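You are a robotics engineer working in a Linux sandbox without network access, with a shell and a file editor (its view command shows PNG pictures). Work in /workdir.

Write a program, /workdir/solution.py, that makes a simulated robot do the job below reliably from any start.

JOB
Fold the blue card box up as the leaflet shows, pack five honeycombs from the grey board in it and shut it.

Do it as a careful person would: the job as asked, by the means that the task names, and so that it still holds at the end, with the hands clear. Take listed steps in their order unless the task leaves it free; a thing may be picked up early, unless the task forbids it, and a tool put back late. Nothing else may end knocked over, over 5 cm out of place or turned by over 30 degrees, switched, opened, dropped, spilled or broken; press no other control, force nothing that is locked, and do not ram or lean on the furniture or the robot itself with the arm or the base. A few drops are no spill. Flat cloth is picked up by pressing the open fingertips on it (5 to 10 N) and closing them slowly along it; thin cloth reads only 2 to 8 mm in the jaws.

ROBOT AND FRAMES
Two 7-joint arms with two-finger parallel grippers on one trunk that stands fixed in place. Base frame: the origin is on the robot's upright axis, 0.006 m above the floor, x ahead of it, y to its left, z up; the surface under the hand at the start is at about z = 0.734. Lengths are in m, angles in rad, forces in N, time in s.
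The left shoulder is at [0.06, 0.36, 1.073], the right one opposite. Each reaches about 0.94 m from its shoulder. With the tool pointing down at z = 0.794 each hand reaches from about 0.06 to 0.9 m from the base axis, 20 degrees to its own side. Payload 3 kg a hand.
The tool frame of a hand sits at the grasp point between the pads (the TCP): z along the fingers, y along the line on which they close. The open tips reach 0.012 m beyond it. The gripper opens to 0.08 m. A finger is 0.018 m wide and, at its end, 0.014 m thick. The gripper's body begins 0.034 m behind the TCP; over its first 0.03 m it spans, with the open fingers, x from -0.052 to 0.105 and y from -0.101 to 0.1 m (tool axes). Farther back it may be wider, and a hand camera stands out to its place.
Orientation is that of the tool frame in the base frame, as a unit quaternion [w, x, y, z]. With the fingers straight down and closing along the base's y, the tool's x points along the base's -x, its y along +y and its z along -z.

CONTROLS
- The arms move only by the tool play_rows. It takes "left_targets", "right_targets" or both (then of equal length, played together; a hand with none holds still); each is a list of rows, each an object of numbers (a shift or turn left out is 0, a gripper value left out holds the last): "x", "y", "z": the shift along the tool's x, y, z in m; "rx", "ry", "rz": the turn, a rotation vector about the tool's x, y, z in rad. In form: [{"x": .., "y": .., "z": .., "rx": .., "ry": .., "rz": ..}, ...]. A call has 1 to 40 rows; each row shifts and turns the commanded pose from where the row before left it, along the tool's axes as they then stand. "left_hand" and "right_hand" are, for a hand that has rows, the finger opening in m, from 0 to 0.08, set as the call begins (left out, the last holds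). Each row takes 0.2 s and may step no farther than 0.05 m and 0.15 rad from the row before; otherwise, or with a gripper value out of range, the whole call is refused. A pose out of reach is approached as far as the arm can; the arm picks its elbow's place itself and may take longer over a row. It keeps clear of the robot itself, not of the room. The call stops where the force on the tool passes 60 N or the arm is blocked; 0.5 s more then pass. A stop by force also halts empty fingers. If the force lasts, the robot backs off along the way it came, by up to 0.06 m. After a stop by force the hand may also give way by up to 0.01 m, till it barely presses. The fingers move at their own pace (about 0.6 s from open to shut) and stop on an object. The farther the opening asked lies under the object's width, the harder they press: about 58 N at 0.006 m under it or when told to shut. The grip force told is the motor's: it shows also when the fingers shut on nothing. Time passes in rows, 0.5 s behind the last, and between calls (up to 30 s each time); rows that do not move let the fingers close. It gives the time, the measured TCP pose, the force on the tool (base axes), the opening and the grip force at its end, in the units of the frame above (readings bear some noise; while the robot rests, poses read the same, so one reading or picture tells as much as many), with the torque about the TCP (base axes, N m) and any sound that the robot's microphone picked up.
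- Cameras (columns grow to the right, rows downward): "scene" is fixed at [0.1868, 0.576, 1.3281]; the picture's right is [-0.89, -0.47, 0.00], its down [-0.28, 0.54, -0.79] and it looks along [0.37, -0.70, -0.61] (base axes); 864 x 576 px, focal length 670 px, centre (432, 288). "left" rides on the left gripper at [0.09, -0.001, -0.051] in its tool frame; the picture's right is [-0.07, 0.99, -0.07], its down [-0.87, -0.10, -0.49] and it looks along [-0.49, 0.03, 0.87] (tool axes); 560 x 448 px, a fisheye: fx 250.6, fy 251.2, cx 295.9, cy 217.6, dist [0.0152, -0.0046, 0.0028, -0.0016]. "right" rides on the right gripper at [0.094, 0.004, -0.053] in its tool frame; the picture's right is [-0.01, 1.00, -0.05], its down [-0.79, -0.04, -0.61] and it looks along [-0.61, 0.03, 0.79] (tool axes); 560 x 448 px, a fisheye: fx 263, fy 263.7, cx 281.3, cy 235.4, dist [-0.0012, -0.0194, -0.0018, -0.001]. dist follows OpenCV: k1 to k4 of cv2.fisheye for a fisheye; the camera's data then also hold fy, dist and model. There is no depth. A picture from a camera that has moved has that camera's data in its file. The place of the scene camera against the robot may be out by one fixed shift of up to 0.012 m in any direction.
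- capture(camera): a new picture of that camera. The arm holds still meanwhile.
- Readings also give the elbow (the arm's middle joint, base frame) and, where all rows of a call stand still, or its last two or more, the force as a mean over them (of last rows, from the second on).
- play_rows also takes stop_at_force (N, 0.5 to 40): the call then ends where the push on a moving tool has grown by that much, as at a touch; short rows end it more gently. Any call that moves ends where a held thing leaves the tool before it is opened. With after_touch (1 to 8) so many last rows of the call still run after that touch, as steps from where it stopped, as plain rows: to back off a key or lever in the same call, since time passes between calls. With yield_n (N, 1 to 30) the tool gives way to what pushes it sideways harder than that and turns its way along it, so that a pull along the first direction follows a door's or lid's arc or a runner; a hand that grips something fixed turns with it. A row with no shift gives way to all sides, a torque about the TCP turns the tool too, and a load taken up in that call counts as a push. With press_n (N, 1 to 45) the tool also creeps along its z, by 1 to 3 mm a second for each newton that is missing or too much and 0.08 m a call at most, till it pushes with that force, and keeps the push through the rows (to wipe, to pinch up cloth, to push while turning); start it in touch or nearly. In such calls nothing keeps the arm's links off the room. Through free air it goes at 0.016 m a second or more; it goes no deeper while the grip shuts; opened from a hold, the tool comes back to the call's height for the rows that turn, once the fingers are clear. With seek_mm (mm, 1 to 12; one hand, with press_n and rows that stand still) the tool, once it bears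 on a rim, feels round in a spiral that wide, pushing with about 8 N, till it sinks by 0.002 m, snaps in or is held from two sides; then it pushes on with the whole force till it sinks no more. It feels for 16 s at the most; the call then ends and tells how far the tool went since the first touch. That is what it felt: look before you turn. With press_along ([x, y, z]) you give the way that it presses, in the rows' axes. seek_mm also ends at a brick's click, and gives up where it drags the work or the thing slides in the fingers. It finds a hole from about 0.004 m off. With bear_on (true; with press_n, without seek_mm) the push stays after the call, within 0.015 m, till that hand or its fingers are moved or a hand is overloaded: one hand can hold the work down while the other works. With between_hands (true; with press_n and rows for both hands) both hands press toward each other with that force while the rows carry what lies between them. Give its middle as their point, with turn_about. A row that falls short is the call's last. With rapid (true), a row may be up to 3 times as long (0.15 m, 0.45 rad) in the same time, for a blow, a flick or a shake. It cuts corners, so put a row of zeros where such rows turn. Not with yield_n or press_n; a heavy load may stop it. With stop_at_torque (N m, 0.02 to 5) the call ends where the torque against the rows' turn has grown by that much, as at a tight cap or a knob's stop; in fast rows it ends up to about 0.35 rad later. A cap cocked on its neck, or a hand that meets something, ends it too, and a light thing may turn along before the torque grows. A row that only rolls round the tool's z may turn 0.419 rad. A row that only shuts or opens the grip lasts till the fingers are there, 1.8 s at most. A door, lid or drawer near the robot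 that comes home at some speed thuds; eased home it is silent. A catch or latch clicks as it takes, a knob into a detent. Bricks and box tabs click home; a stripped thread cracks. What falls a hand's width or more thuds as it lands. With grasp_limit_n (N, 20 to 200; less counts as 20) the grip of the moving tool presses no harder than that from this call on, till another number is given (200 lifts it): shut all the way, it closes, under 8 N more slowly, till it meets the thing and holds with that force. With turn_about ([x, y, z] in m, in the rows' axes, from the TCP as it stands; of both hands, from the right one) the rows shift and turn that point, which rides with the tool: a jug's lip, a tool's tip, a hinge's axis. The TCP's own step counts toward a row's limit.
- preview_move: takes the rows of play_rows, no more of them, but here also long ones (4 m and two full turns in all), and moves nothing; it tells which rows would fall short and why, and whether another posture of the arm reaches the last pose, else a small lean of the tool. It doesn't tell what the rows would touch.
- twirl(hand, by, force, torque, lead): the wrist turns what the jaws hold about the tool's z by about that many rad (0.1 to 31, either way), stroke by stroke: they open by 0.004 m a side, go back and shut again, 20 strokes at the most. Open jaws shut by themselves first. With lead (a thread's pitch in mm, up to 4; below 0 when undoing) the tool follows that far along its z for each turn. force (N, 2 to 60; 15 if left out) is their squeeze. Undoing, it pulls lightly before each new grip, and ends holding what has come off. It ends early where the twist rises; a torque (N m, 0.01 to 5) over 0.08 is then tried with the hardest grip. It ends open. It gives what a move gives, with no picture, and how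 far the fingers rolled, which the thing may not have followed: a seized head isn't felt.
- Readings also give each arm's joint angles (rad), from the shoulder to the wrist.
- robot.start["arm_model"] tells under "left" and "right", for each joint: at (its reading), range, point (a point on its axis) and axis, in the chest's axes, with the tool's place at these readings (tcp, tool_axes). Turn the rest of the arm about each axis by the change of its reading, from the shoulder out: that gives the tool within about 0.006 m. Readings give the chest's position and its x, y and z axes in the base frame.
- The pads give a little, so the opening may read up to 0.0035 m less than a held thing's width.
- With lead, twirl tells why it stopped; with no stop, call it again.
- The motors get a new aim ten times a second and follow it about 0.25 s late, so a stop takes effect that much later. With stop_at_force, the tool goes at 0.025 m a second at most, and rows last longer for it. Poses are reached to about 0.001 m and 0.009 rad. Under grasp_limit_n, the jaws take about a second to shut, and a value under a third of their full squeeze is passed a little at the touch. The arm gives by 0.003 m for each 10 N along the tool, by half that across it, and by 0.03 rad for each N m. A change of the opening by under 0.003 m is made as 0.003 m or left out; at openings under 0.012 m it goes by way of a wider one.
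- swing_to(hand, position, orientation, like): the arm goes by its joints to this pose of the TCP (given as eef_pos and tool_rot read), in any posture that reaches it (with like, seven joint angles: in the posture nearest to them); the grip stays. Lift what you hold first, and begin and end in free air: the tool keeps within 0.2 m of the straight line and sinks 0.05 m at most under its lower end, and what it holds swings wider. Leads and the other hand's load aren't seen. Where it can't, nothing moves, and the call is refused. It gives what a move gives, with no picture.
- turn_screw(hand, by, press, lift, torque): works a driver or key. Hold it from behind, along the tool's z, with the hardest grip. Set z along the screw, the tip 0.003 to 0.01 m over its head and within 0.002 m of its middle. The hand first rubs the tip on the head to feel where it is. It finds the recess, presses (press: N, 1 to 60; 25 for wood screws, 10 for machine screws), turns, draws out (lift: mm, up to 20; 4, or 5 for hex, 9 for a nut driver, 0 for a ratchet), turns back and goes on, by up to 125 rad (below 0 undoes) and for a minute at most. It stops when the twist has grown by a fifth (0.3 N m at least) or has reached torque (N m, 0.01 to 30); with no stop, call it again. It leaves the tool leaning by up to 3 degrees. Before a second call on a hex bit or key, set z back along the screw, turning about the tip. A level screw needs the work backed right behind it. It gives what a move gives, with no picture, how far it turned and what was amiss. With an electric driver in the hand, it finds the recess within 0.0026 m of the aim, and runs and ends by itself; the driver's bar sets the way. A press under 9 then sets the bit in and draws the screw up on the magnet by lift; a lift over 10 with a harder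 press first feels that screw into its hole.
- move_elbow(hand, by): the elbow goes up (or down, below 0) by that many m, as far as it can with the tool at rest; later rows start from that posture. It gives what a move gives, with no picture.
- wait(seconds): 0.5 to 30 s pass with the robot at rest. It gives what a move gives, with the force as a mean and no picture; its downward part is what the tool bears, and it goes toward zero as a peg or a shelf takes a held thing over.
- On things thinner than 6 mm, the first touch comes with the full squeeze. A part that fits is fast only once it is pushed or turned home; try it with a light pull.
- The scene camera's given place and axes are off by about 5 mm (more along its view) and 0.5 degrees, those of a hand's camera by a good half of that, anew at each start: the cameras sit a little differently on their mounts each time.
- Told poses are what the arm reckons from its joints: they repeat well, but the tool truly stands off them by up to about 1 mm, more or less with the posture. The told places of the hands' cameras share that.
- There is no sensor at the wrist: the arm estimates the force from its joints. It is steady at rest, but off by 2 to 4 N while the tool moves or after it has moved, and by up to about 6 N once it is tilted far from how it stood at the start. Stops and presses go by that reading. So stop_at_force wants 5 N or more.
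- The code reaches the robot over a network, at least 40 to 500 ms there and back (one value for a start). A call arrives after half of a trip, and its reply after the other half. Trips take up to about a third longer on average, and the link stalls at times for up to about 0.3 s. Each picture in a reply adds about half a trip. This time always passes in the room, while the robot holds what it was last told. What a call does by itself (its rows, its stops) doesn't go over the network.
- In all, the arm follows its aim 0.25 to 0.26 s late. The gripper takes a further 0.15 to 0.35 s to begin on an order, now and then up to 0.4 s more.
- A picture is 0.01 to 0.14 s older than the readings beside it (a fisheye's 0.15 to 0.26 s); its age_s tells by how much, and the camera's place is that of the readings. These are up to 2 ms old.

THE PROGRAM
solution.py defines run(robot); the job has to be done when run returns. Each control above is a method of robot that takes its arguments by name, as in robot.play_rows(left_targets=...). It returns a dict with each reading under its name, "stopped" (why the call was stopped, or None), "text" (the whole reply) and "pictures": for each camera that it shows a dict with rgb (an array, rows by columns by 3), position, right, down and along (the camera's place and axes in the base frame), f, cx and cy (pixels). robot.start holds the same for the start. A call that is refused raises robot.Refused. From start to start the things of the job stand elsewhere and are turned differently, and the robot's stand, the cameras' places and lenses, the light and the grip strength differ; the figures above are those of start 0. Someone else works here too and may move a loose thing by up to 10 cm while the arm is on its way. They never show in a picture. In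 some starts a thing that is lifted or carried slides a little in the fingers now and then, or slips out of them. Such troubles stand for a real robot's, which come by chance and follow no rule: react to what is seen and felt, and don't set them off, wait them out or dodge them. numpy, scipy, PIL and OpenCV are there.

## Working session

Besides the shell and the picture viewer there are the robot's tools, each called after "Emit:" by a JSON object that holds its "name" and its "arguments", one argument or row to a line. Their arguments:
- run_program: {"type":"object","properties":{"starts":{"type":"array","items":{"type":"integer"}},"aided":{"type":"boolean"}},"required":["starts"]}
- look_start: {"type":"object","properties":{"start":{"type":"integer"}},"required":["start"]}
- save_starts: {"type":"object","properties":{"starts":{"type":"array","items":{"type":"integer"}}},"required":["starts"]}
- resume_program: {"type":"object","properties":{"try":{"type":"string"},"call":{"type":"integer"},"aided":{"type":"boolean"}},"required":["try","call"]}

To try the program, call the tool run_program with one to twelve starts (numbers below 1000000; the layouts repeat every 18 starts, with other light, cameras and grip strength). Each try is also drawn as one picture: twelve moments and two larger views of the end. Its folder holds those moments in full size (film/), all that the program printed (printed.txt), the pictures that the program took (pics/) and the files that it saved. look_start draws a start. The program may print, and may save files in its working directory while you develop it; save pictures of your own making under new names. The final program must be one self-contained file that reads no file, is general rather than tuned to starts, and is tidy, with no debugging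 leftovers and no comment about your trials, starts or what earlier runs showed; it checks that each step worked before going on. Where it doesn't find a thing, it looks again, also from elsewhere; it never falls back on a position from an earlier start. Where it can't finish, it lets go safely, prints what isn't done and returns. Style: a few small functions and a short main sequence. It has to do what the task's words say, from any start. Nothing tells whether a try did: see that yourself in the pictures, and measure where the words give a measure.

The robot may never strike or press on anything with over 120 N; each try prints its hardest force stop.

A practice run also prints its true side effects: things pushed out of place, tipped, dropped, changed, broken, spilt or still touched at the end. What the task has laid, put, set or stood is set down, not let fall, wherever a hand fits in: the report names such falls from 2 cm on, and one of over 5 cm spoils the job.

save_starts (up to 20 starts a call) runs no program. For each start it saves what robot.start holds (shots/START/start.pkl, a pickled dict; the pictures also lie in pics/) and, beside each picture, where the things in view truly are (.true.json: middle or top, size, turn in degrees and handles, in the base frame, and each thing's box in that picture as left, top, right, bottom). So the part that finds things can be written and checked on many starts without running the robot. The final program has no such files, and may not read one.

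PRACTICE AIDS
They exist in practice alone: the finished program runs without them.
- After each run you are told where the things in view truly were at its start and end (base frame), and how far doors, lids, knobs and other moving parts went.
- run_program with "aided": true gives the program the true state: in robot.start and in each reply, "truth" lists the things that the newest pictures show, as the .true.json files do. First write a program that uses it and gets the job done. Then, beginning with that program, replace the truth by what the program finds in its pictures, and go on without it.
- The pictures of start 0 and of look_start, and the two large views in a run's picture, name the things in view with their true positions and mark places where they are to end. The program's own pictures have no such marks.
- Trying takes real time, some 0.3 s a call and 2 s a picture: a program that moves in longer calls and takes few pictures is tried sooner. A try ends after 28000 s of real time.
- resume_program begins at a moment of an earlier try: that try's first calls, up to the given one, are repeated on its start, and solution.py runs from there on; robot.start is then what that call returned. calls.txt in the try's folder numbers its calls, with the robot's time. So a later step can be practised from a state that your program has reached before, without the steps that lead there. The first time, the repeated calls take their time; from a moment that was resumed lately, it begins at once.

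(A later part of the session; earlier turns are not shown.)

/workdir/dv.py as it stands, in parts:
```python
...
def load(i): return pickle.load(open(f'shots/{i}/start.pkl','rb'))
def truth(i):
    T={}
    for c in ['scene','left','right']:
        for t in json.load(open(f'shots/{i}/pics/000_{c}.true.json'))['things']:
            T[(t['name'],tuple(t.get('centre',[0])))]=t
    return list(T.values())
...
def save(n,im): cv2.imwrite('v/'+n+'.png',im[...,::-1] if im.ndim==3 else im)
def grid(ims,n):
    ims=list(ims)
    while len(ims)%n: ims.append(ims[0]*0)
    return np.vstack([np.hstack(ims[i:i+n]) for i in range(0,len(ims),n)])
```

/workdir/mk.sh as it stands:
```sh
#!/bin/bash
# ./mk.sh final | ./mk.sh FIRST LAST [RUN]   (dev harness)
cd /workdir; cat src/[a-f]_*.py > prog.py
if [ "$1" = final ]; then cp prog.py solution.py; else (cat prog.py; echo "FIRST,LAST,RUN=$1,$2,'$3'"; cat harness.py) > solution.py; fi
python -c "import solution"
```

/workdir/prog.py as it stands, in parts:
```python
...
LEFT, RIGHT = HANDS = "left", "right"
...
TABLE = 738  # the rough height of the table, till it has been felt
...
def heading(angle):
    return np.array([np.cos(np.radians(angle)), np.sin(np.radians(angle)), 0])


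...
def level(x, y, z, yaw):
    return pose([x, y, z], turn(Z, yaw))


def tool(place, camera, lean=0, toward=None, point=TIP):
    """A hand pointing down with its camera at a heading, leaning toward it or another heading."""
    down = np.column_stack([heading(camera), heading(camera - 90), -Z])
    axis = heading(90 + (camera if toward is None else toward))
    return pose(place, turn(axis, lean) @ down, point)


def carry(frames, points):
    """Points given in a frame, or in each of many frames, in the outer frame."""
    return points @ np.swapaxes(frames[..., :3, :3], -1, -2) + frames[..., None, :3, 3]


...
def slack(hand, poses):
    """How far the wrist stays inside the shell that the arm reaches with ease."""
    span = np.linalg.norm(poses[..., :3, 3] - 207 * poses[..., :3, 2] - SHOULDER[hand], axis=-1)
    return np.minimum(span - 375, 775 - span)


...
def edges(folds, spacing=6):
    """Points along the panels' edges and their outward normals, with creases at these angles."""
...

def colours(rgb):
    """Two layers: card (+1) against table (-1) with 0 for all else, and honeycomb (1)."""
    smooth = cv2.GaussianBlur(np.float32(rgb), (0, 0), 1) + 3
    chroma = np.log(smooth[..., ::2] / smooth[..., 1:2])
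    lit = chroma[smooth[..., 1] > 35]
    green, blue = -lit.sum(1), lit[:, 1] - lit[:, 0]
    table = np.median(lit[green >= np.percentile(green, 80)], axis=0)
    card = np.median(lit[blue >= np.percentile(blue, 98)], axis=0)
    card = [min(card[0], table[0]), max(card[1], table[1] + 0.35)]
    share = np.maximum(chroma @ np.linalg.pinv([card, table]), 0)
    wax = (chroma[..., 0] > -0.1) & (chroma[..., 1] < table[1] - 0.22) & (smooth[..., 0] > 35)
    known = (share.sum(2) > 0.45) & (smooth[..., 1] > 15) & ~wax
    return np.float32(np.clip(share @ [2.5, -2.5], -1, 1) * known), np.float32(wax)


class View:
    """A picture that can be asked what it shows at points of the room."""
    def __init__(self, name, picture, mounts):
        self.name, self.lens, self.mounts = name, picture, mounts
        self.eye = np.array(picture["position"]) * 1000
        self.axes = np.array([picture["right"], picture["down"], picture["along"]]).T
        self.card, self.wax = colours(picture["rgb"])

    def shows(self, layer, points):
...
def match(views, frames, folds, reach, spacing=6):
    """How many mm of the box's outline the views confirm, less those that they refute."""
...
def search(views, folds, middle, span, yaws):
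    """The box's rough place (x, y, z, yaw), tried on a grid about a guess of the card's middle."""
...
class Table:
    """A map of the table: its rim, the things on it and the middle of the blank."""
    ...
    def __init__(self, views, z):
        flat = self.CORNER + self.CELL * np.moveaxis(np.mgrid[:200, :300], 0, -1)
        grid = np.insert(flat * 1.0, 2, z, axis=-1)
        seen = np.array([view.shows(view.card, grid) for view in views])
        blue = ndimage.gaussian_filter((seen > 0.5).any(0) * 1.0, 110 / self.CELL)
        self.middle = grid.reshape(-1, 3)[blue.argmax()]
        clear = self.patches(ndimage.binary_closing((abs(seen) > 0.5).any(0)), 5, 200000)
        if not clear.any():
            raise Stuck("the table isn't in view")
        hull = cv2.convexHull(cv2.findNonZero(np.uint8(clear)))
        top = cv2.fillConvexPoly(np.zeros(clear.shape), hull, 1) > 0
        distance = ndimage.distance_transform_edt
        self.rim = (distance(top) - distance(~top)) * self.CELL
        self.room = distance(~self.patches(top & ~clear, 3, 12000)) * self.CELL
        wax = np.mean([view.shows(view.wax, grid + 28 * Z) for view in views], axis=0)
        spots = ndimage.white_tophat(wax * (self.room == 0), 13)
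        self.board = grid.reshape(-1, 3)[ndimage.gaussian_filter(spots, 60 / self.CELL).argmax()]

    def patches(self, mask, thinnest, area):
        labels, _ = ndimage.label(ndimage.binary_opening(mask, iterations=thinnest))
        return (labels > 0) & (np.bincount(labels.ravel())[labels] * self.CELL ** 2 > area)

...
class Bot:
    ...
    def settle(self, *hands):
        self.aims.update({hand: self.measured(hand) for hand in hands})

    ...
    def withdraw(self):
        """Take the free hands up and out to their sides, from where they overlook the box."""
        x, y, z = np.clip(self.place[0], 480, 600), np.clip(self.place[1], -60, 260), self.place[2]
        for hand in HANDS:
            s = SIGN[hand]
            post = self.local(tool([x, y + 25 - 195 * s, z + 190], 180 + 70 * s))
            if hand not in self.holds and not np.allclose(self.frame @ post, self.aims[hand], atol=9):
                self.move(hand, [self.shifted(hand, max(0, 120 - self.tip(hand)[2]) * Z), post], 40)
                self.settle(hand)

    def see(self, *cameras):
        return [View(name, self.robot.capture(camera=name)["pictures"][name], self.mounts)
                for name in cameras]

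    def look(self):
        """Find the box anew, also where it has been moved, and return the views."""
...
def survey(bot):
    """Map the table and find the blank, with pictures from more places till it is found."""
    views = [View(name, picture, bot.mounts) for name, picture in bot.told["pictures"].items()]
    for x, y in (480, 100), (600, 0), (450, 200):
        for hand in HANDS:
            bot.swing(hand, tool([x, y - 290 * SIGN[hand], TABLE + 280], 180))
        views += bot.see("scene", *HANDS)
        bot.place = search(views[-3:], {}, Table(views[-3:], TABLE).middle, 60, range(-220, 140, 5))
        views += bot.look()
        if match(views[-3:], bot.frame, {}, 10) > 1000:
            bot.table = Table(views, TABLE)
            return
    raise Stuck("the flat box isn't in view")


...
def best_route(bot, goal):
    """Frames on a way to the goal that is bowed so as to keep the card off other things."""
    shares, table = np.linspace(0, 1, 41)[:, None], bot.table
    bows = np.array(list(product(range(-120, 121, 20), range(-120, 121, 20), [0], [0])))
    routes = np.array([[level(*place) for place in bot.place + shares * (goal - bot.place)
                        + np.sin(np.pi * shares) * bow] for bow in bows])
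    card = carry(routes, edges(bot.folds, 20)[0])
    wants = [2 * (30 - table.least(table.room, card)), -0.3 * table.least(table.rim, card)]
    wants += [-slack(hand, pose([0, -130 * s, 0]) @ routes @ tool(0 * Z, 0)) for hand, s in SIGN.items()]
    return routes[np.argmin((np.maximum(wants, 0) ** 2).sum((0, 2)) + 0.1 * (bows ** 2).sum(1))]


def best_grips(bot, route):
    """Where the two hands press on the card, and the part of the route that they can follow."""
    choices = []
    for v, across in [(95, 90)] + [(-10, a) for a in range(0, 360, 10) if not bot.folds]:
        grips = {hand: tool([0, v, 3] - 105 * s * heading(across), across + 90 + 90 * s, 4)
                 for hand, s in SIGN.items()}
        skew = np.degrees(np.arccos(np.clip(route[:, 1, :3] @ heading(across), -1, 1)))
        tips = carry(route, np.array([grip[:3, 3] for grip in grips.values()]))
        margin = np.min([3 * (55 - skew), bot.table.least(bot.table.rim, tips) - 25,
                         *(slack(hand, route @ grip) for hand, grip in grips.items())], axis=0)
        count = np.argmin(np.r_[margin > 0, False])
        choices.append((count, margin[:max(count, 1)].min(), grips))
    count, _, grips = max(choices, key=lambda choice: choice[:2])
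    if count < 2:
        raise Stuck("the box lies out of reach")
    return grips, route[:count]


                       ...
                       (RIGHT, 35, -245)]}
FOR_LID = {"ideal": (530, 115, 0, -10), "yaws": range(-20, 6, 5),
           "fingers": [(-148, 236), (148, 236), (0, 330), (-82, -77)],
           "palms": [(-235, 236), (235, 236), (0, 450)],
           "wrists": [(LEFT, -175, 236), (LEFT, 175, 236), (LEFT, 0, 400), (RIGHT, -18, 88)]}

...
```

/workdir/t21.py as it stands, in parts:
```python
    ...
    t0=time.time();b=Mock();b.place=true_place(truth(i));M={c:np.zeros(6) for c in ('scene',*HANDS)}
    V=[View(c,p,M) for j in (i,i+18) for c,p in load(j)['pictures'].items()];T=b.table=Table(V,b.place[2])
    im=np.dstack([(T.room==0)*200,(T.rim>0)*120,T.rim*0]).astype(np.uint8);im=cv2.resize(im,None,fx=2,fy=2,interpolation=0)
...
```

View /workdir/v/b.png

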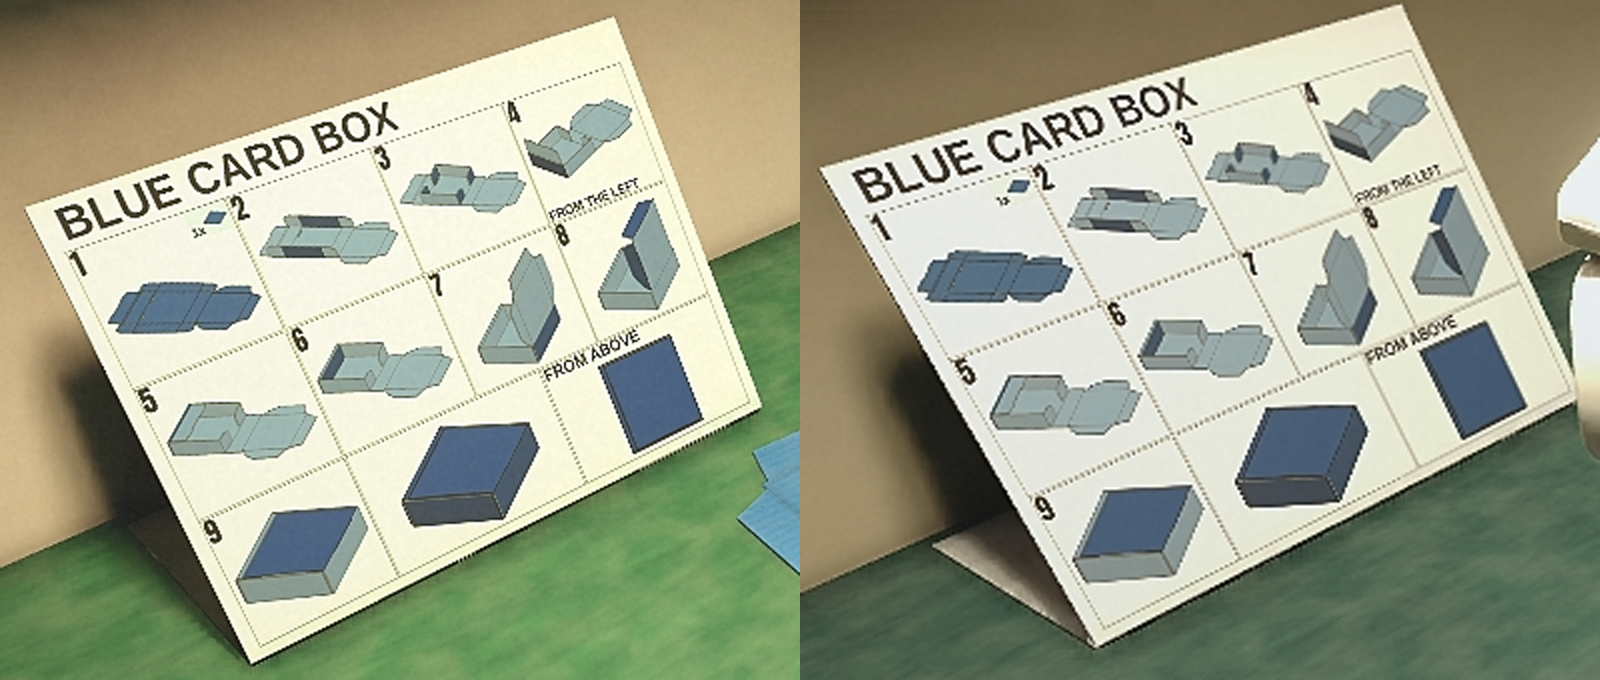

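Emit:
{"name": "run_program", "arguments": {
  "starts": [0,11,14],
  "aided": true
}}

```text
start 0: the program ran to its end; ended at 89 s after 48 calls; force stops 0; side effects: none; picture: runs/046_start0/film.png
truly, at the start (base frame, m): blue card box middle [0.515, 0.005, 0.735], turned -15.0 degrees; honeycomb middle [0.504, -0.368, 0.761], turned 69.0 degrees; blue card box inside top [0.515, 0.007, 0.736], turned -15.0 degrees; honeycomb middle [0.582, -0.25, 0.761], turned -99.0 degrees; honeycomb middle [0.511, -0.232, 0.761], turned 166.0 degrees; honeycomb middle [0.585, -0.38, 0.761], turned -52.0 degrees; honeycomb middle [0.544, -0.289, 0.761], turned -133.0 degrees; blue card box left side middle [0.414, 0.033, 0.735], turned to 0.0 degrees (shut 90.0, open 0.0); blue card box back wall middle [0.541, 0.101, 0.735], turned to -0.0 degrees (shut 90.0, open 0.0); blue card box left back ear middle [0.441, 0.128, 0.735], turned to 0.0 degrees (shut 90.0, open 0.0); blue card box front wall middle [0.489, -0.091, 0.735], turned to -0.0 degrees (shut 90.0, open 0.0); blue card box left front ear middle [0.388, -0.066, 0.735], turned to -0.0 degrees (shut 90.0, open 0.0); blue card box right side middle [0.615, -0.022, 0.735], turned to 0.0 degrees (shut 90.0, open 0.0); blue card box right back ear middle [0.641, 0.073, 0.735], turned to 0.0 degrees (shut 90.0, open 0.0); blue card box wall top middle [0.482, -0.116, 0.735], turned to -0.0 degrees (shut 90.0, open 0.0); blue card box lid middle [0.566, 0.192, 0.735], turned to 0.0 degrees (shut 90.0, open 0.0)
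truly, at the end (base frame, m): blue card box middle [0.555, 0.125, 0.735], turned -39.0 degrees; honeycomb middle [0.504, -0.368, 0.761], turned 69.0 degrees; blue card box inside top [0.556, 0.127, 0.737], turned -39.0 degrees; honeycomb middle [0.582, -0.25, 0.761], turned -99.0 degrees; honeycomb middle [0.511, -0.232, 0.761], turned 166.0 degrees; honeycomb middle [0.585, -0.38, 0.761], turned -52.0 degrees; honeycomb middle [0.544, -0.289, 0.761], turned -133.0 degrees; blue card box right front ear middle [0.572, -0.019, 0.735], turned to 0.0 degrees (shut 90.0, open 0.0); blue card box left lid wing middle [0.606, 0.337, 0.735], turned to 0.0 degrees (shut 90.0, open 0.0); blue card box left back ear middle [0.537, 0.267, 0.735], turned to 0.0 degrees (shut 90.0, open 0.0); blue card box wall top middle [0.476, 0.028, 0.735], turned to 0.2 degrees (shut 90.0, open 0.0); blue card box inner wall middle [0.46, 0.008, 0.735], turned to -0.0 degrees (shut 90.0, open 0.0); blue card box front wall middle [0.492, 0.048, 0.735], turned to 0.0 degrees (shut 90.0, open 0.0); blue card box right side middle [0.636, 0.06, 0.735], turned to 0.0 degrees (shut 90.0, open 0.0); blue card box lid middle [0.677, 0.275, 0.735], turned to 0.0 degrees (shut 90.0, open 0.0); blue card box back wall middle [0.618, 0.202, 0.735], turned to -0.0 degrees (shut 90.0, open 0.0)
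truly, parts that move: blue card box left side turns from 90 (shut) to 0 (open) degrees: 0 at the start, 0 to 0 on the way, 0 at the end; blue card box back wall turns from 90 (shut) to 0 (open) degrees: -0 at the start, -0 to -0 on the way, -0 at the end; blue card box left back ear turns from 90 (shut) to 0 (open) degrees: 0 at the start, 0 to 0 on the way, 0 at the end; blue card box front wall turns from 90 (shut) to 0 (open) degrees: -0 at the start, -0 to -0 on the way, 0 at the end; blue card box left front ear turns from 90 (shut) to 0 (open) degrees: -0 at the start, -0 to -0 on the way, 0 at the end; blue card box right side turns from 90 (shut) to 0 (open) degrees: 0 at the start, 0 to 0 on the way, 0 at the end; blue card box right back ear turns from 90 (shut) to 0 (open) degrees: 0 at the start, 0 to 0 on the way, 0 at the end; blue card box wall top turns from 90 (shut) to 0 (open) degrees: -0 at the start, -0 to 0.2 on the way, 0.2 at the end

start 11: the program ran to its end; ended at 134 s after 60 calls; force stops 0; side effects: none; picture: runs/046_start11/film.png
truly, at the start (base frame, m): blue card box middle [0.438, 0.039, 0.744], turned -85.0 degrees; honeycomb middle [0.52, -0.158, 0.771], turned -161.0 degrees; blue card box inside top [0.44, 0.039, 0.746], turned -85.0 degrees; honeycomb middle [0.473, -0.211, 0.771], turned -80.0 degrees; honeycomb middle [0.615, -0.244, 0.771], turned -127.0 degrees; honeycomb middle [0.526, -0.228, 0.771], turned -164.0 degrees; honeycomb middle [0.57, -0.295, 0.771], turned 159.0 degrees; blue card box left back ear middle [0.528, 0.15, 0.744], turned to 0.0 degrees (shut 90.0, open 0.0); blue card box back wall middle [0.537, 0.047, 0.744], turned to -0.0 degrees (shut 90.0, open 0.0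); blue card box left lid wing middle [0.626, 0.148, 0.744], turned to 0.0 degrees (shut 90.0, open 0.0); blue card box lid middle [0.631, 0.054, 0.744], turned to 0.0 degrees (shut 90.0, open 0.0); blue card box left side middle [0.43, 0.142, 0.744], turned to 0.0 degrees (shut 90.0, open 0.0); blue card box right back ear middle [0.545, -0.057, 0.744], turned to 0.0 degrees (shut 90.0, open 0.0); blue card box right lid wing middle [0.641, -0.039, 0.744], turned to 0.0 degrees (shut 90.0, open 0.0); blue card box lid flap middle [0.72, 0.061, 0.744], turned to 0.0 degrees (shut 90.0, open 0.0); blue card box right side middle [0.447, -0.065, 0.744], turned to 0.0 degrees (shut 90.0, open 0.0)
truly, at the end (base frame, m): blue card box middle [0.55, 0.123, 0.744], turned -41.0 degrees; honeycomb middle [0.52, -0.158, 0.771], turned -161.0 degrees; blue card box inside top [0.551, 0.124, 0.746], turned -41.0 degrees; honeycomb middle [0.473, -0.211, 0.771], turned -80.0 degrees; honeycomb middle [0.615, -0.244, 0.771], turned -127.0 degrees; honeycomb middle [0.526, -0.228, 0.771], turned -164.0 degrees; honeycomb middle [0.57, -0.295, 0.771], turned 159.0 degrees; blue card box right front ear middle [0.561, -0.022, 0.744], turned to 0.1 degrees (shut 90.0, open 0.0); blue card box left lid wing middle [0.608, 0.333, 0.744], turned to 0.0 degrees (shut 90.0, open 0.0); blue card box left back ear middle [0.536, 0.266, 0.744], turned to 0.0 degrees (shut 90.0, open 0.0); blue card box wall top middle [0.467, 0.029, 0.744], turned to 0.1 degrees (shut 90.0, open 0.0); blue card box front wall middle [0.484, 0.048, 0.744], turned to 0.0 degrees (shut 90.0, open 0.0); blue card box inner wall middle [0.451, 0.009, 0.744], turned to -0.0 degrees (shut 90.0, open 0.0);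 blue card box right side middle [0.628, 0.054, 0.744], turned to 0.0 degrees (shut 90.0, open 0.0); blue card box lid middle [0.677, 0.269, 0.744], turned to -0.0 degrees (shut 90.0, open 0.0); blue card box back wall middle [0.615, 0.198, 0.744], turned to -0.0 degrees (shut 90.0, open 0.0)
truly, parts that move: blue card box left back ear turns from 90 (shut) to 0 (open) degrees: 0 at the start, 0 to 0.2 on the way, 0 at the end; blue card box back wall turns from 90 (shut) to 0 (open) degrees: -0 at the start, -0 to -0 on the way, -0 at the end; blue card box left lid wing turns from 90 (shut) to 0 (open) degrees: 0 at the start, 0 to 0 on the way, 0 at the end; blue card box lid turns from 90 (shut) to 0 (open) degrees: 0 at the start, 0 to 0 on the way, -0 at the end; blue card box left side turns from 90 (shut) to 0 (open) degrees: 0 at the start, 0 to 0 on the way, 0 at the end; blue card box right back ear turns from 90 (shut) to 0 (open) degrees: 0 at the start, 0 to 0.1 on the way, 0.1 at the end; blue card box right lid wing turns from 90 (shut) to 0 (open) degrees: 0 at the start, 0 to 0 on the way, 0 at the end; blue card box lid flap turns from 90 (shut) to 0 (open) degrees: 0 at the start, 0 to 0 on the way, 0 at the end

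start 14: the program ran to its end; ended at 58 s after 33 calls; force stops 0; side effects: none; picture: runs/046_start14/film.png
truly, at the start (base frame, m): blue card box middle [0.471, 0.016, 0.75], turned -91.0 degrees; honeycomb middle [0.435, -0.172, 0.776], turned -106.0 degrees; blue card box inside top [0.473, 0.016, 0.752], turned -91.0 degrees; honeycomb middle [0.533, -0.149, 0.776], turned 77.0 degrees; honeycomb middle [0.549, -0.21, 0.776], turned 136.0 degrees; honeycomb middle [0.437, -0.229, 0.776], turned -126.0 degrees; honeycomb middle [0.488, -0.216, 0.776], turned 106.0 degrees; grey board middle [0.496, -0.201, 0.758], turned 101.0 degrees; blue card box front wall middle [0.372, 0.018, 0.75], turned to -0.0 degrees (shut 90.0, open 0.0); blue card box wall top middle [0.346, 0.018, 0.75], turned to -0.0 degrees (shut 90.0, open 0.0); blue card box left front ear middle [0.371, 0.122, 0.75], turned to -0.0 degrees (shut 90.0, open 0.0); blue card box inner wall middle [0.32, 0.018, 0.75], turned to 0.0 degrees (shut 90.0, open 0.0); blue card box left side middle [0.473, 0.12, 0.75], turned to 0.0 degrees (shut 90.0, open 0.0); blue card box right side middle [0.469, -0.088, 0.75], turned to 0.0 degrees (shut 90.0, open 0.0); blue card box right front ear middle [0.368, -0.086, 0.75], turned to -0.0 degrees (shut 90.0, open 0.0); blue card box back wall middle [0.57, 0.014, 0.75], turned to -0.0 degrees (shut 90.0, open 0.0)
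truly, at the end (base frame, m): blue card box middle [0.471, 0.016, 0.75], turned -91.0 degrees; honeycomb middle [0.435, -0.172, 0.776], turned -106.0 degrees; blue card box inside top [0.473, 0.016, 0.752], turned -91.0 degrees; honeycomb middle [0.533, -0.149, 0.776], turned 77.0 degrees; honeycomb middle [0.549, -0.21, 0.776], turned 136.0 degrees; honeycomb middle [0.437, -0.229, 0.776], turned -126.0 degrees; honeycomb middle [0.488, -0.216, 0.776], turned 106.0 degrees; grey board middle [0.496, -0.201, 0.758], turned 101.0 degrees; blue card box right side middle [0.469, -0.088, 0.75], turned to 0.0 degrees (shut 90.0, open 0.0); blue card box left side middle [0.473, 0.12, 0.75], turned to 0.0 degrees (shut 90.0, open 0.0); blue card box right back ear middle [0.568, -0.09, 0.75], turned to 0.0 degrees (shut 90.0, open 0.0); blue card box right front ear middle [0.368, -0.086, 0.75], turned to -0.0 degrees (shut 90.0, open 0.0); blue card box left back ear middle [0.571, 0.118, 0.75], turned to 0.0 degrees (shut 90.0, open 0.0); blue card box left front ear middle [0.371, 0.122, 0.75], turned to -0.0 degrees (shut 90.0, open 0.0); blue card box back wall middle [0.57, 0.014, 0.75], turned to -0.0 degrees (shut 90.0, open 0.0); blue card box right lid wing middle [0.666, -0.081, 0.75], turned to 0.0 degrees (shut 90.0, open 0.0)
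truly, parts that move: blue card box front wall turns from 90 (shut) to 0 (open) degrees: -0 at the start, -0 to -0 on the way, -0 at the end; blue card box wall top turns from 90 (shut) to 0 (open) degrees: -0 at the start, -0 to -0 on the way, -0 at the end; blue card box left front ear turns from 90 (shut) to 0 (open) degrees: -0 at the start, -0 to -0 on the way, -0 at the end; blue card box inner wall turns from 90 (shut) to 0 (open) degrees: 0 at the start, 0 to 0 on the way, 0 at the end; blue card box left side turns from 90 (shut) to 0 (open) degrees: 0 at the start, 0 to 0 on the way, 0 at the end; blue card box right side turns from 90 (shut) to 0 (open) degrees: 0 at the start, 0 to 0 on the way, 0 at the end; blue card box right front ear turns from 90 (shut) to 0 (open) degrees: -0 at the start, -0 to -0 on the way, -0 at the end; blue card box back wall turns from 90 (shut) to 0 (open) degrees: -0 at the start, -0 to -0 on the way, -0 at the end
FAILED Stuck("the flat box isn't in view") ['survey:399']
```

```bash
cd /workdir; for i in 0 11 14; do cat runs/046_start$i/dev.txt; done
cat > pv.py <<'E'
import pickle,cv2,glob,sys,numpy as np
from dv import grid,save,load
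import prog as P
np.set_printoptions(precision=1,suppress=True,linewidth=220)
def pics(run,st):
    L=pickle.load(open(glob.glob(f'runs/{run}*start{st}/pics.pkl')[0],'rb'))
    for x in L:x[2]['rgb']=cv2.imdecode(x[2]['rgb'],1)
    return L
def trace(run,st):return pickle.load(open(glob.glob(f'runs/{run}*start{st}/trace.pkl')[0],'rb'))
def layers(rgb):
    c,w=P.colours(rgb)[:2];return np.dstack([w*255,np.maximum(-c,0)*150+w*160+np.maximum(c,0)*120,np.maximum(c,0)*255]).astype(np.uint8)
def rs(im,w=320,h=240):return cv2.resize(im,(w,h),interpolation=cv2.INTER_AREA)
def show(run,st,a=0,b=9999):
    old={}
    for r in trace(run,st):
        if a<=r['n']<=b:
            print(r['n'],round(r['t']),r['st'][-1],'S'*r['stop'],*[f"{h[0]} {r['tip'][h]} F{r['F'][h].round().astype(int)} w{r['W'][h]:.0f}" for h in r['hands']],' '.join(f'{k}={v}' for k,v in r['A'].items() if abs(v-old.get(k,0))>1),'e',*r['err'] if r['err'] and np.linalg.norm(r['err'][0])>2 else '')
            old.update({k:v for k,v in r['A'].items() if abs(v-old.get(k,0))>1})
if __name__=='__main__':show(sys.argv[1],*map(int,sys.argv[2:]))
E
python - <<'E'
from pv import *
L=pics('046',14)[:6];M=pics('046',11)[:3]
save('b',grid([rs(x[2]['rgb'],266,200) for x in L]+[rs(layers(x[2]['rgb']),266,200) for x in L]+[rs(x[2]['rgb'],266,200) for x in M]+[rs(layers(x[2]['rgb']),266,200) for x in M],6))
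print([x[3] for x in pics('046',14)[::3]])
E
```

```text
0 survey call 10 t 17 err [ 4.4  2.9 -4.5] 0.4  clr 255 hand palm 6
   slide 22 to [550.  130.  734.7 -40. ] goal [550. 130. 738. -40.] err (array([ 7. , -0.6, -1.2]), 1.0)
1 slide call 27 t 55 err [-0.6  3.2 -1.2] -0.0  clr 134 l7 l7 21
2 calib call 48 t 88 err [ 0.3  0.1 -0.7] 0.3  clr 99 l7 hand 28
0 survey call 10 t 19 err [ 2.9 -5.1  4.5] 0.5  clr 273 hand hand 7
   slide 20 to [550. 130. 744. -40.] goal [550. 130. 738. -40.] err (array([ -0.3, -27.7,  -1.5]), -10.0)
   slide 34 to [550.  130.  737.9 -40. ] goal [550. 130. 738. -40.] err (array([ 4.5, -5.4,  4.6]), -1.0)
1 slide call 39 t 94 err [-1.2 -4.   4.6] -0.0  clr 134 l7 l7 18
2 calib call 60 t 132 err [ 0.7  0.8 -0.7] 0.1  clr 103 l7 hand 40
0 survey call 30 t 53 err [ 3.  -6.4 10.5] 0.1  clr 163 l7 hand 26
FAILED Stuck("the flat box isn't in view") ['survey:399']
[array([0., 0., 0., 0.]), array([482.,  14., 738., -90.]), array([475.2,  12.9, 738. , -89.9]), array([475.,  14., 738., -90.]), array([475.2,  18.8, 738. , -91.1]), array([482.,   2., 738., -90.]), array([477.5,  18.9, 738. , -91.1])]
```

View /workdir/v/b.png

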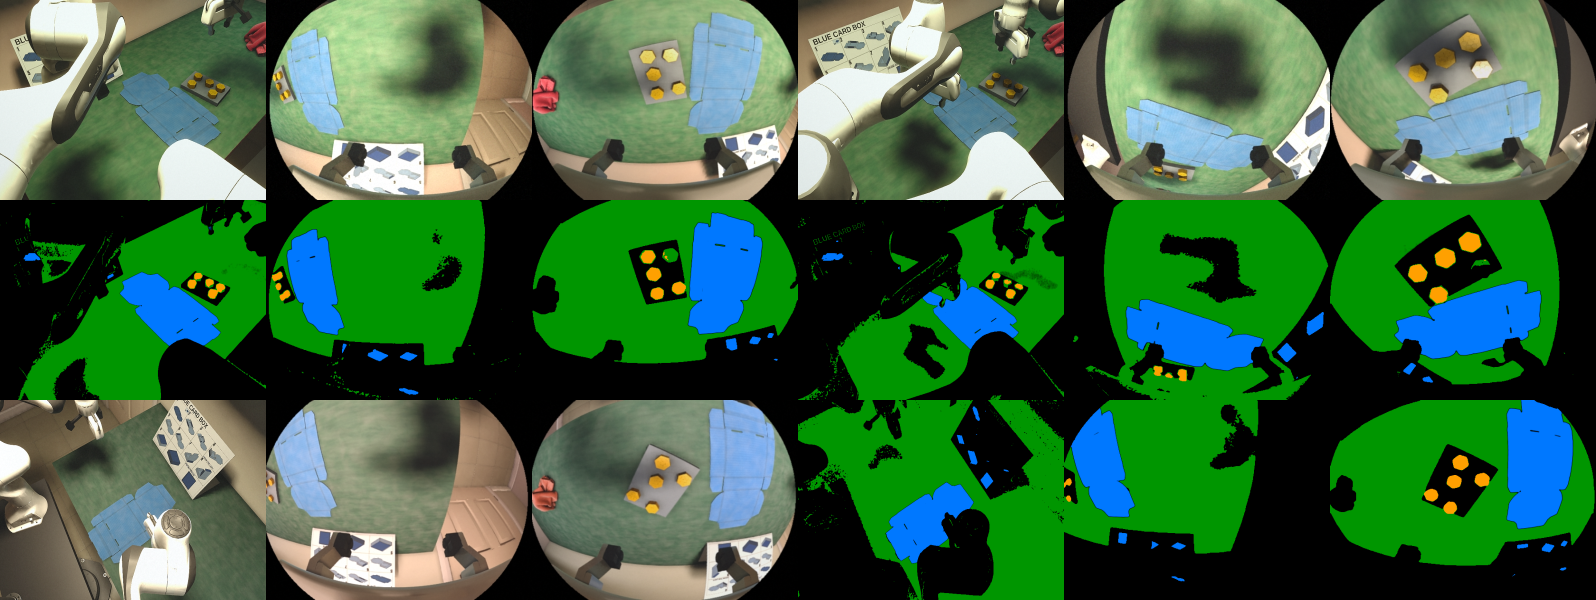

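```bash
cd /workdir && python t20.py | tail -18; python - <<'E'
from dv import *
for i in range(18):
    T=truth(i);H=np.array([t['centre'] for t in T if t['name']=='honeycomb'])*1000;b=[t for t in T if t['name']=='blue card box'][0];l=[t for t in T if 'leaf' in t['name']]
    print(i,'box',(np.array(b['centre'][:2])*1000).astype(int),int(b['yaw']),'combs x',H[:,0].min().astype(int),H[:,0].max().astype(int),'y',H[:,1].min().astype(int),H[:,1].max().astype(int),[(np.array(t['centre'][:2])*1000).astype(int).tolist() for t in l][:1])
E
```

```text
(-25, -20, -15, -10, -5, 0, 5) [300, 260, 220, 180, 140, 100, 60, 20, -20]
reach
640 .........  .........  .........  .........  .........  .......00  ......022
610 .........  .........  .........  ......0..  ......010  ......132  ......244
580 .........  .........  ......10.  ......221  .....0243  .....0334  .....0123
550 .....00..  .....0210  .....0332  .....1344  .....1223  ......012  ........1
520 .....1321  .....2432  .....2334  ....01112  .......01  .........  .........
490 ....03443  ....12233  ....00012  ........0  .........  .........  .........
460 ....22223  ....0.001  .........  .........  .........  .........  .........
clear
640 .........  .........  .........  .........  .........  .......22  ......222
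610 .........  .........  .........  ......0..  ......122  ......222  ......222
580 .........  .........  ......00.  ......112  .....2222  .....2222  .....2222
550 .....--..  .....-000  .....0111  .....1222  .....2222  ......222  ........2
520 .....--00  .....0011  .....1122  ....12222  .......22  .........  .........
490 ....-0001  ....00112  ....11222  ........2  .........  .........  .........
460 ....00111  ....0.122  .........  .........  .........  .........  .........
{'left wing': (46.0, 46.0), 'right wing': (-9.0, 48.0), 'flap': (49.0, 49.0), 'back': (23.0, 23.0)}
0 box [515   5] -15 combs x 504 585 y -380 -232 []
1 box [577   7] 19 combs x 571 720 y -350 -235 []
2 box [599 105] -131 combs x 510 665 y -256 -99 []
3 box [395 293] 9 combs x 478 647 y -40 27 [[893, 417]]
4 box [573  -1] 28 combs x 335 519 y -406 -268 []
5 box [485 137] -53 combs x 422 572 y -228 -78 [[943, 141]]
6 box [462 156] 47 combs x 381 507 y -228 -114 [[901, 66]]
7 box [548  87] -98 combs x 563 640 y -260 -103 []
8 box [670 211] -18 combs x 562 703 y -212 -95 []
9 box [510 278] -75 combs x 444 582 y -120 6 []
10 box [441 193] -48 combs x 496 674 y -266 -134 []
11 box [438  39] -85 combs x 473 615 y -295 -158 []
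12 box [539   4] -115 combs x 459 614 y -350 -218 []
13 box [ 506 -126] -140 combs x 331 504 y -413 -286 []
14 box [471  16] -91 combs x 435 549 y -229 -149 []
15 box [441 294] -21 combs x 379 539 y -143 22 []
16 box [519  53] -101 combs x 411 495 y -260 -97 []
17 box [546  86] -101 combs x 412 572 y -258 -131 []
```

```bash
cd /workdir && cat > t22.py <<'E'
from pv import *
L=[]
for i in range(36):
    s=load(i)
    for c in ('left',):
        rgb=s['pictures'][c]['rgb']
        smooth = cv2.GaussianBlur(np.float32(rgb), (0, 0), 1) + 3
        chroma = np.log(smooth[..., ::2] / smooth[..., 1:2])
        lit = chroma[smooth[..., 1] > 35]
        H=np.histogram2d(lit[:,1],lit[:,0],bins=150,range=[[-.9,.6],[-1,.5]])[0][::-1]
        im=cv2.applyColorMap(np.uint8(np.clip(np.log1p(H)*35,0,255)),cv2.COLORMAP_INFERNO)[...,::-1].copy();cv2.drawMarker(im,(100,60),(0,255,0),0,6);cv2.putText(im,str(i),(3,12),0,.4,(255,255,255));L.append(im)
save('b',grid(L,9))
E
python t22.py
```

```text
(no output)
```

View /workdir/v/b.png

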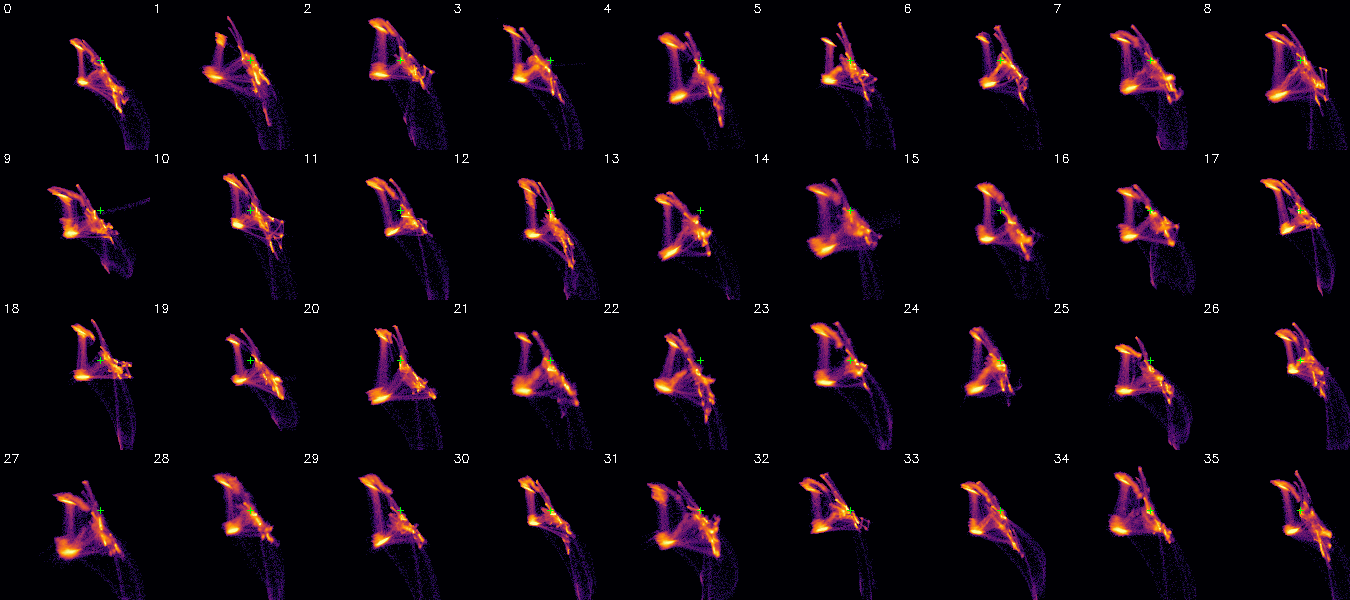

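```bash
cd /workdir && python pv.py 046 11 14 21; python pv.py 046 11 28 34; python pv.py 046 0 18 22; python - <<'E'
from pv import *
for st in 0,11:
    print([(r['n'],h[0],r['dev'][h].round(1).tolist()) for r in trace('046',st) for h in r['hands'] if np.linalg.norm(r['dev'][h])>1.0 and not r['stop']])
E
```

```text
14 28 slide:466  l [-98.1  26.9  58.3] F[-2  0  1] w0  e [ 2.8 -5.1  4.5] 0.4
15 31 slide:466  r [ 98.2 -45.7  58.1] F[ 0  1 -1] w0  e [ 2.8 -5.1  4.5] 0.4
16 35 touch:330 S l [-98.4  26.6   9. ] F[ 0 -1  2] w0  e [ 2.8 -5.1  4.5] 0.4
17 40 touch:330 S r [ 98.8 -45.3   8.9] F[ 0 -1  2] w0  e [ 3.8 -5.2  4.5] 0.4
18 49 slide:470  l [-161.3   58.4    8.9] F[ 4 -2 12] w0 r [ 31.1 136.7   8.3] F[ 5 -7 12] w0  e [-55.1  85.8   4.5] 32.4
19 50 slide:470  l [-164.4   61.7    8.8] F[ 2 -4 12] w0 r [ 23.2 151.8   8.3] F[ 5 -6 11] w0  e [-59.5  94.2   4.5] 35.4
20 52 slide:474  l [-98.3  26.1  22.2] F[1 0 0] w0 r [ 98.2 -44.9  22.8] F[2 1 0] w0  e [ -0.3 -27.7  -1.5] -10.0
21 54 withdraw:370  l [-142.5  169.3  190.2] F[ 0 -1 -1] w0  e [ -0.3 -27.7  -1.5] -10.0
28 66 slide:466  l [-67.4  70.1  57.2] F[0 0 0] w0  e [ 4.6 -1.8 -1.5] 1.1
29 68 slide:466  r [ 67.5 -90.7  57.2] F[0 0 1] w0  e [ 4.6 -1.8 -1.5] 1.1
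30 73 touch:330 S l [-67.5  71.1   3.1] F[-1 -1  1] w0  e [ 4.6 -1.8 -1.5] 1.1
31 78 touch:330 S r [ 67.4 -90.6   2.6] F[ 1  1 -1] w0  e [ 4.6 -1.8 -1.5] 1.1
32 87 slide:470  l [-77.5  80.    3. ] F[ 3 -5 14] w0 r [ 81.4 -56.3   2.3] F[ 1 -9 11] w0  e [ 5.3 18.2 -1.5] 9.1
33 88 slide:470  l [-78.2  80.9   3. ] F[ 4 -4 14] w0 r [ 82.2 -53.7   2.4] F[ -2 -11  12] w0  e [ 5.2 19.6 -1.5] 10.1
34 90 slide:474  l [-67.8  71.5  27.7] F[ 0  0 -2] w0 r [ 68.1 -91.4  28.3] F[0 3 0] w0  e [ 4.5 -5.4  4.6] -1.0
18 34 touch:330 S l [-53.8  80.4  -0.1] F[0 0 2] w0  e [ 4.7  2.7 -4.5] 0.4
19 39 touch:330 S r [ 52.  -98.7  -0.5] F[-1 -1  0] w0  e [ 4.7  2.7 -4.5] 0.4
20 48 slide:470  l [-13.6 215.7  -0.4] F[-2 -1 11] w0 r [15.8 10.4 -0.7] F[ 1 -6 11] w0  e [ 11.2 118.6  -4.5] -21.6
21 49 slide:470  l [ -9.7 226.4  -0.6] F[-3 -2 11] w0 r [12.3 20.2 -0.6] F[-1 -7 10] w0  e [ 11.4 129.   -4.5] -23.6
22 51 slide:474  l [-53.8  80.7  22.2] F[-2 -1  0] w0 r [ 51.7 -99.2  23.1] F[-1 -1 -1] w0  e [ 7.  -0.6 -1.2] 1.0
[(7, 'r', [-0.4, 1.2, -0.9]), (12, 'r', [0.0, -1.1, 0.6]), (16, 'l', [-1.4, -0.3, 0.2]), (17, 'r', [-0.5, 1.5, -0.3]), (20, 'l', [0.0, -1.7, -0.3]), (20, 'r', [1.1, -1.1, -0.2]), (21, 'l', [0.4, -1.6, -0.5]), (21, 'r', [0.7, -0.9, -0.1]), (22, 'l', [0.0, 0.3, -6.0]), (22, 'r', [-0.4, -0.5, -4.7]), (28, 'l', [-0.8, 0.6, -1.5]), (32, 'l', [-0.9, 1.0, 0.1]), (36, 'l', [-1.1, 0.3, -0.6]), (39, 'r', [-1.1, -0.3, 0.9]), (41, 'r', [-1.6, -0.8, 0.8])]
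[(14, 'l', [0.5, 0.9, 0.3]), (18, 'l', [2.7, -0.7, -0.1]), (18, 'r', [0.4, -1.0, -0.6]), (19, 'l', [2.6, -0.6, -0.2]), (20, 'l', [0.2, -0.6, -5.8]), (20, 'r', [-0.6, 0.4, -5.1]), (21, 'l', [-1.1, 0.8, 0.2]), (27, 'r', [0.2, -0.6, 1.0]), (32, 'l', [1.9, -1.6, 5.3]), (32, 'r', [-0.7, -2.6, 5.2]), (33, 'l', [2.0, -1.5, 5.8]), (33, 'r', [-0.9, -3.0, 5.8]), (34, 'r', [0.8, -0.8, 0.6]), (40, 'l', [1.6, 0.5, 0.8]), (44, 'l', [1.1, 0.4, 0.2]), (48, 'l', [1.3, -0.4, 0.6]), (49, 'r', [-0.8, -0.1, -1.2]), (51, 'r', [0.8, -0.4, -1.1]), (57, 'r', [1.3, -0.4, -0.9])]
```

```bash
cd /workdir && cat > ed.py <<'E'
import glob
def sub(a,b):
    fs=[f for f in sorted(glob.glob('/workdir/src/*.py')) if a in open(f).read()]
    assert len(fs)==1 and open(fs[0]).read().count(a)==1,(a[:60],fs)
    s=open(fs[0]).read();open(fs[0],'w').write(s.replace(a,b))
def func(name,new):
    "replace a top-level def/class or a method"
    import re
    for f in sorted(glob.glob('/workdir/src/*.py')):
        s=open(f).read();m=re.search(r'^( *)(def|class) '+name+r'\b.*\n(?:(?:\1 +.*)?\n)*',s,re.M)
        if m:
            old=m.group(0).rstrip('\n');t=s.replace(old,new.strip('\n'));open(f,'w').write(re.sub(r'\n{4,}','\n\n\n',t));return
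    raise KeyError(name)
E
python - <<'E'
from ed import *
func('colours','''
def colours(rgb):
    """Three layers: card (+1) against table (-1), surely one of these two, and honeycomb."""
    smooth = cv2.GaussianBlur(np.float32(rgb), (0, 0), 1) + 3
    chroma = np.log(smooth[..., ::2] / smooth[..., 1:2])
    lit = chroma[smooth[..., 1] > 35]
    green, blue = -lit.sum(1), lit[:, 1] - lit[:, 0]
    table = np.median(lit[green >= np.percentile(green, 80)], axis=0)
    card = np.median(lit[blue >= np.percentile(blue, 98)], axis=0)
    card = [min(card[0], table[0]), max(card[1], table[1] + 0.35)]
    wax = (chroma[..., 0] > -0.1) & (chroma[..., 1] < table[1] - 0.22) & (smooth[..., 0] > 35)
    share = np.maximum(chroma @ np.linalg.pinv([card, table]), 0)
    share[wax | (smooth[..., 1] < 15) | (share.sum(2) < 0.45)] = 0
    clear = share.any(2) & (chroma @ [1, 0.4] < 0.65 * table @ [1, 0.4]) | (share[..., 0] > 0.7)
    return np.float32([np.clip(share @ [2.5, -2.5], -1, 1), clear, wax])
''')
sub("self.card, self.wax = colours","self.card, self.clear, self.wax = colours")
func('refine','''
def refine(views, folds, place, cameras=(), height=False):
    """Fit the box's place to the card's edges; also its height or cameras' mounts, if asked."""
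    (points, normals), free = edges(folds), np.array([1, 1, height, 1])

    def profiles(values, reach):
        views[0].mounts.update(zip(cameras, values[4:].reshape(-1, 6)))
        strips = points[:, None] + normals[:, None] * np.linspace(-reach, reach, 9)[:, None]
        strips = carry(level(*place + free * values[:4]), strips)
        return np.vstack([view.shows(view.card, strips) for view in views])

    def misfit(values, reach, good):
        return np.r_[profiles(values, reach)[good].mean(1) * reach, values * 0.3]

    def slopes(values, *args):
        return np.transpose([misfit(values + d, *args) - misfit(values - d, *args)
                             for d in np.eye(len(values)) * 0.1]) / 0.2

    values = np.zeros(4 + 6 * len(cameras))
    for reach in 16, 9, 5:
        across = profiles(values, reach)
        good = (across[:, 0] > 0.5) & (across[:, -1] < -0.5)
        values = least_squares(misfit, values, slopes, loss="soft_l1", max_nfev=12, ftol=1e-3,
                               args=(reach, good)).x
    profiles(values, 5)
    return place + free * values[:4]
''')
sub('''        clear = self.patches(ndimage.binary_closing((abs(seen) > 0.5).any(0)), 5, 200000)
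''','''        clear = [view.shows(view.clear, grid) > 0.5 for view in views if view.name in HANDS]
        clear = self.patches(ndimage.binary_closing(np.any(clear, axis=0)), 5, 200000)
''')
sub("span - 375, 775 - span","span - 350, 775 - span")
sub('''post], 40)
                self.settle(hand)
''','''post], 40)
''')
sub('''        bot.place = search(views[-3:], {}, Table(views[-3:], TABLE).middle, 60, range(-220, 140, 5))
        views += bot.look()
        if match(views[-3:], bot.frame, {}, 10) > 1000:
            bot.table = Table(views, TABLE)
            return
''','''        rough = search(views[-3:], {}, Table(views[-3:], TABLE).middle, 60, range(-220, 140, 5))
        bot.place = refine(views[-3:], {}, rough, height=True)
        if match(views[-3:], bot.frame, {}, 12) > 1000:
            bot.table = Table(views + bot.look(), bot.place[2])
            return
''')
sub('''    for v, across in [(95, 90)] + [(-10, a) for a in range(0, 360, 10) if not bot.folds]:
        grips = {hand: tool([0, v, 3] - 105 * s * heading(across), across + 90 + 90 * s, 4)''','''    for v, half, across in [(80, 120, 90)] + [(-10, 105, a) for a in range(0, 360, 10) if not bot.folds]:
        grips = {hand: tool([0, v, 3] - half * s * heading(across), across + 90 + 90 * s, 4)''')
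sub("bot.place + shares * (goal - bot.place)\n","bot.place + shares * (goal - bot.place) * [1, 1, 0, 1]\n")
sub('''"ideal": (530, 115, 0, -10)''','''"ideal": (535, 80, 0, -10)''')
sub("(LEFT, -175, 236), (LEFT, 175, 236)","(LEFT, -165, 236), (LEFT, 165, 236)")
E
./mk.sh 0 2; sed -i 's/for j in (i,i+18)/for j in (i+OFF,)/; s/^L=\[\]/L=[];import sys;OFF=int(sys.argv[1])/' t21.py; python t21.py 18
```

```text
0 [540 130 -40] m[15 49 64] (41 room 3 rim -6 [136 148]) [540  80 -10] m[21 29 63] (41 room 179 rim 40 [108 112]) 2
1 [540 120 -40] m[15 52 64] (41 room 25 rim -24 [135 117]) [540  80 -10] m[21 29 63] (41 room 72 rim 36 [109 120]) 2
2 [560 160 -40] m[15 52 67] (41 room 20 rim -9 [95 31]) [540  80 -10] m[21 29 63] (41 room 62 rim 55 [98 84]) 2
3 [530 280 -40] m[15  8 67] (41 room 0 rim -69 [63 32]) [490 180 -20] m[ -1 -16  73] (41 room 13 rim 88 [82 11]) 2
4 [480  90 -40] m[15  9 54] (41 room 0 rim -47 [117 104]) [530  80 -10] m[23 20 62] (41 room 0 rim 8 [128 139]) 2
5 [580 170 -35] m[15 20 76] (41 room 0 rim -11 [108  46]) [540 110 -10] m[17 12 65] (41 room 29 rim 117 [104  63]) 2
6 [630 130 -40] m[15 12 77] (34 room 0 rim -215 [50 32]) (41 room 0 rim 80 [136  74]) [530 100 -10] m[20 20 63] (41 room 0 rim 29 [88  5]) 3
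7 [540 140 -40] m[15 47 64] (41 room 29 rim -7 [136  91]) [540  80 -10] m[21 29 63] (41 room 73 rim 52 [106 106]) 2
8 [650 160 -45] m[15 -2 74] (18 room 0 rim 92 [98 -2]) STUCK [540  40 -10] m[23 33 62] STUCK 2
9 [550 260 -40] m[15  6 69] (41 room 0 rim 22 [118  50]) [500 160 -15] m[ 7 -3 68] (41 room 17 rim 82 [83 23]) 2
10 [540 130 -40] m[15 49 64] (41 room 0 rim -59 [136  79]) [530  70 -10] m[23 21 62] (14 room 0 rim 90 [95 -1]) STUCK 3
11 [540 280 -45] m[15 13 63] (41 room 0 rim 5 [136  51]) [510 170 -10] m[ 12 -11  66] (41 room 15 rim 19 [73 14]) 2
12 [540 130 -40] m[15 49 64] (41 room 39 rim -4 [132  80]) [540  70 -10] m[22 30 63] (41 room 174 rim 54 [107 115]) 2
13 [540 130 -40] m[15 49 64] (41 room 13 rim 14 [106  60]) [540  80 -10] m[21 29 63] (41 room 260 rim 31 [107 114]) 2
14 [590 150 -40] m[15 35 71] (41 room 0 rim -32 [136  70]) [570 110 -10] m[11 -3 67] (41 room 0 rim 54 [94 72]) 1
15 [510 190 -40] m[15 14 60] (41 room 0 rim 14 [128  80]) [510 100 -10] m[23  2 61] (41 room 0 rim 126 [103  92]) 1
16 [530 130 -40] m[15 41 62] (41 room 18 rim 56 [136 102]) [530  80 -10] m[23 20 62] (41 room 82 rim 150 [110 117]) 2
17 [540 140 -40] m[15 47 64] (41 room 14 rim -17 [136  92]) [540  80 -10] m[21 29 63] (41 room 86 rim 96 [106 107]) 1
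```

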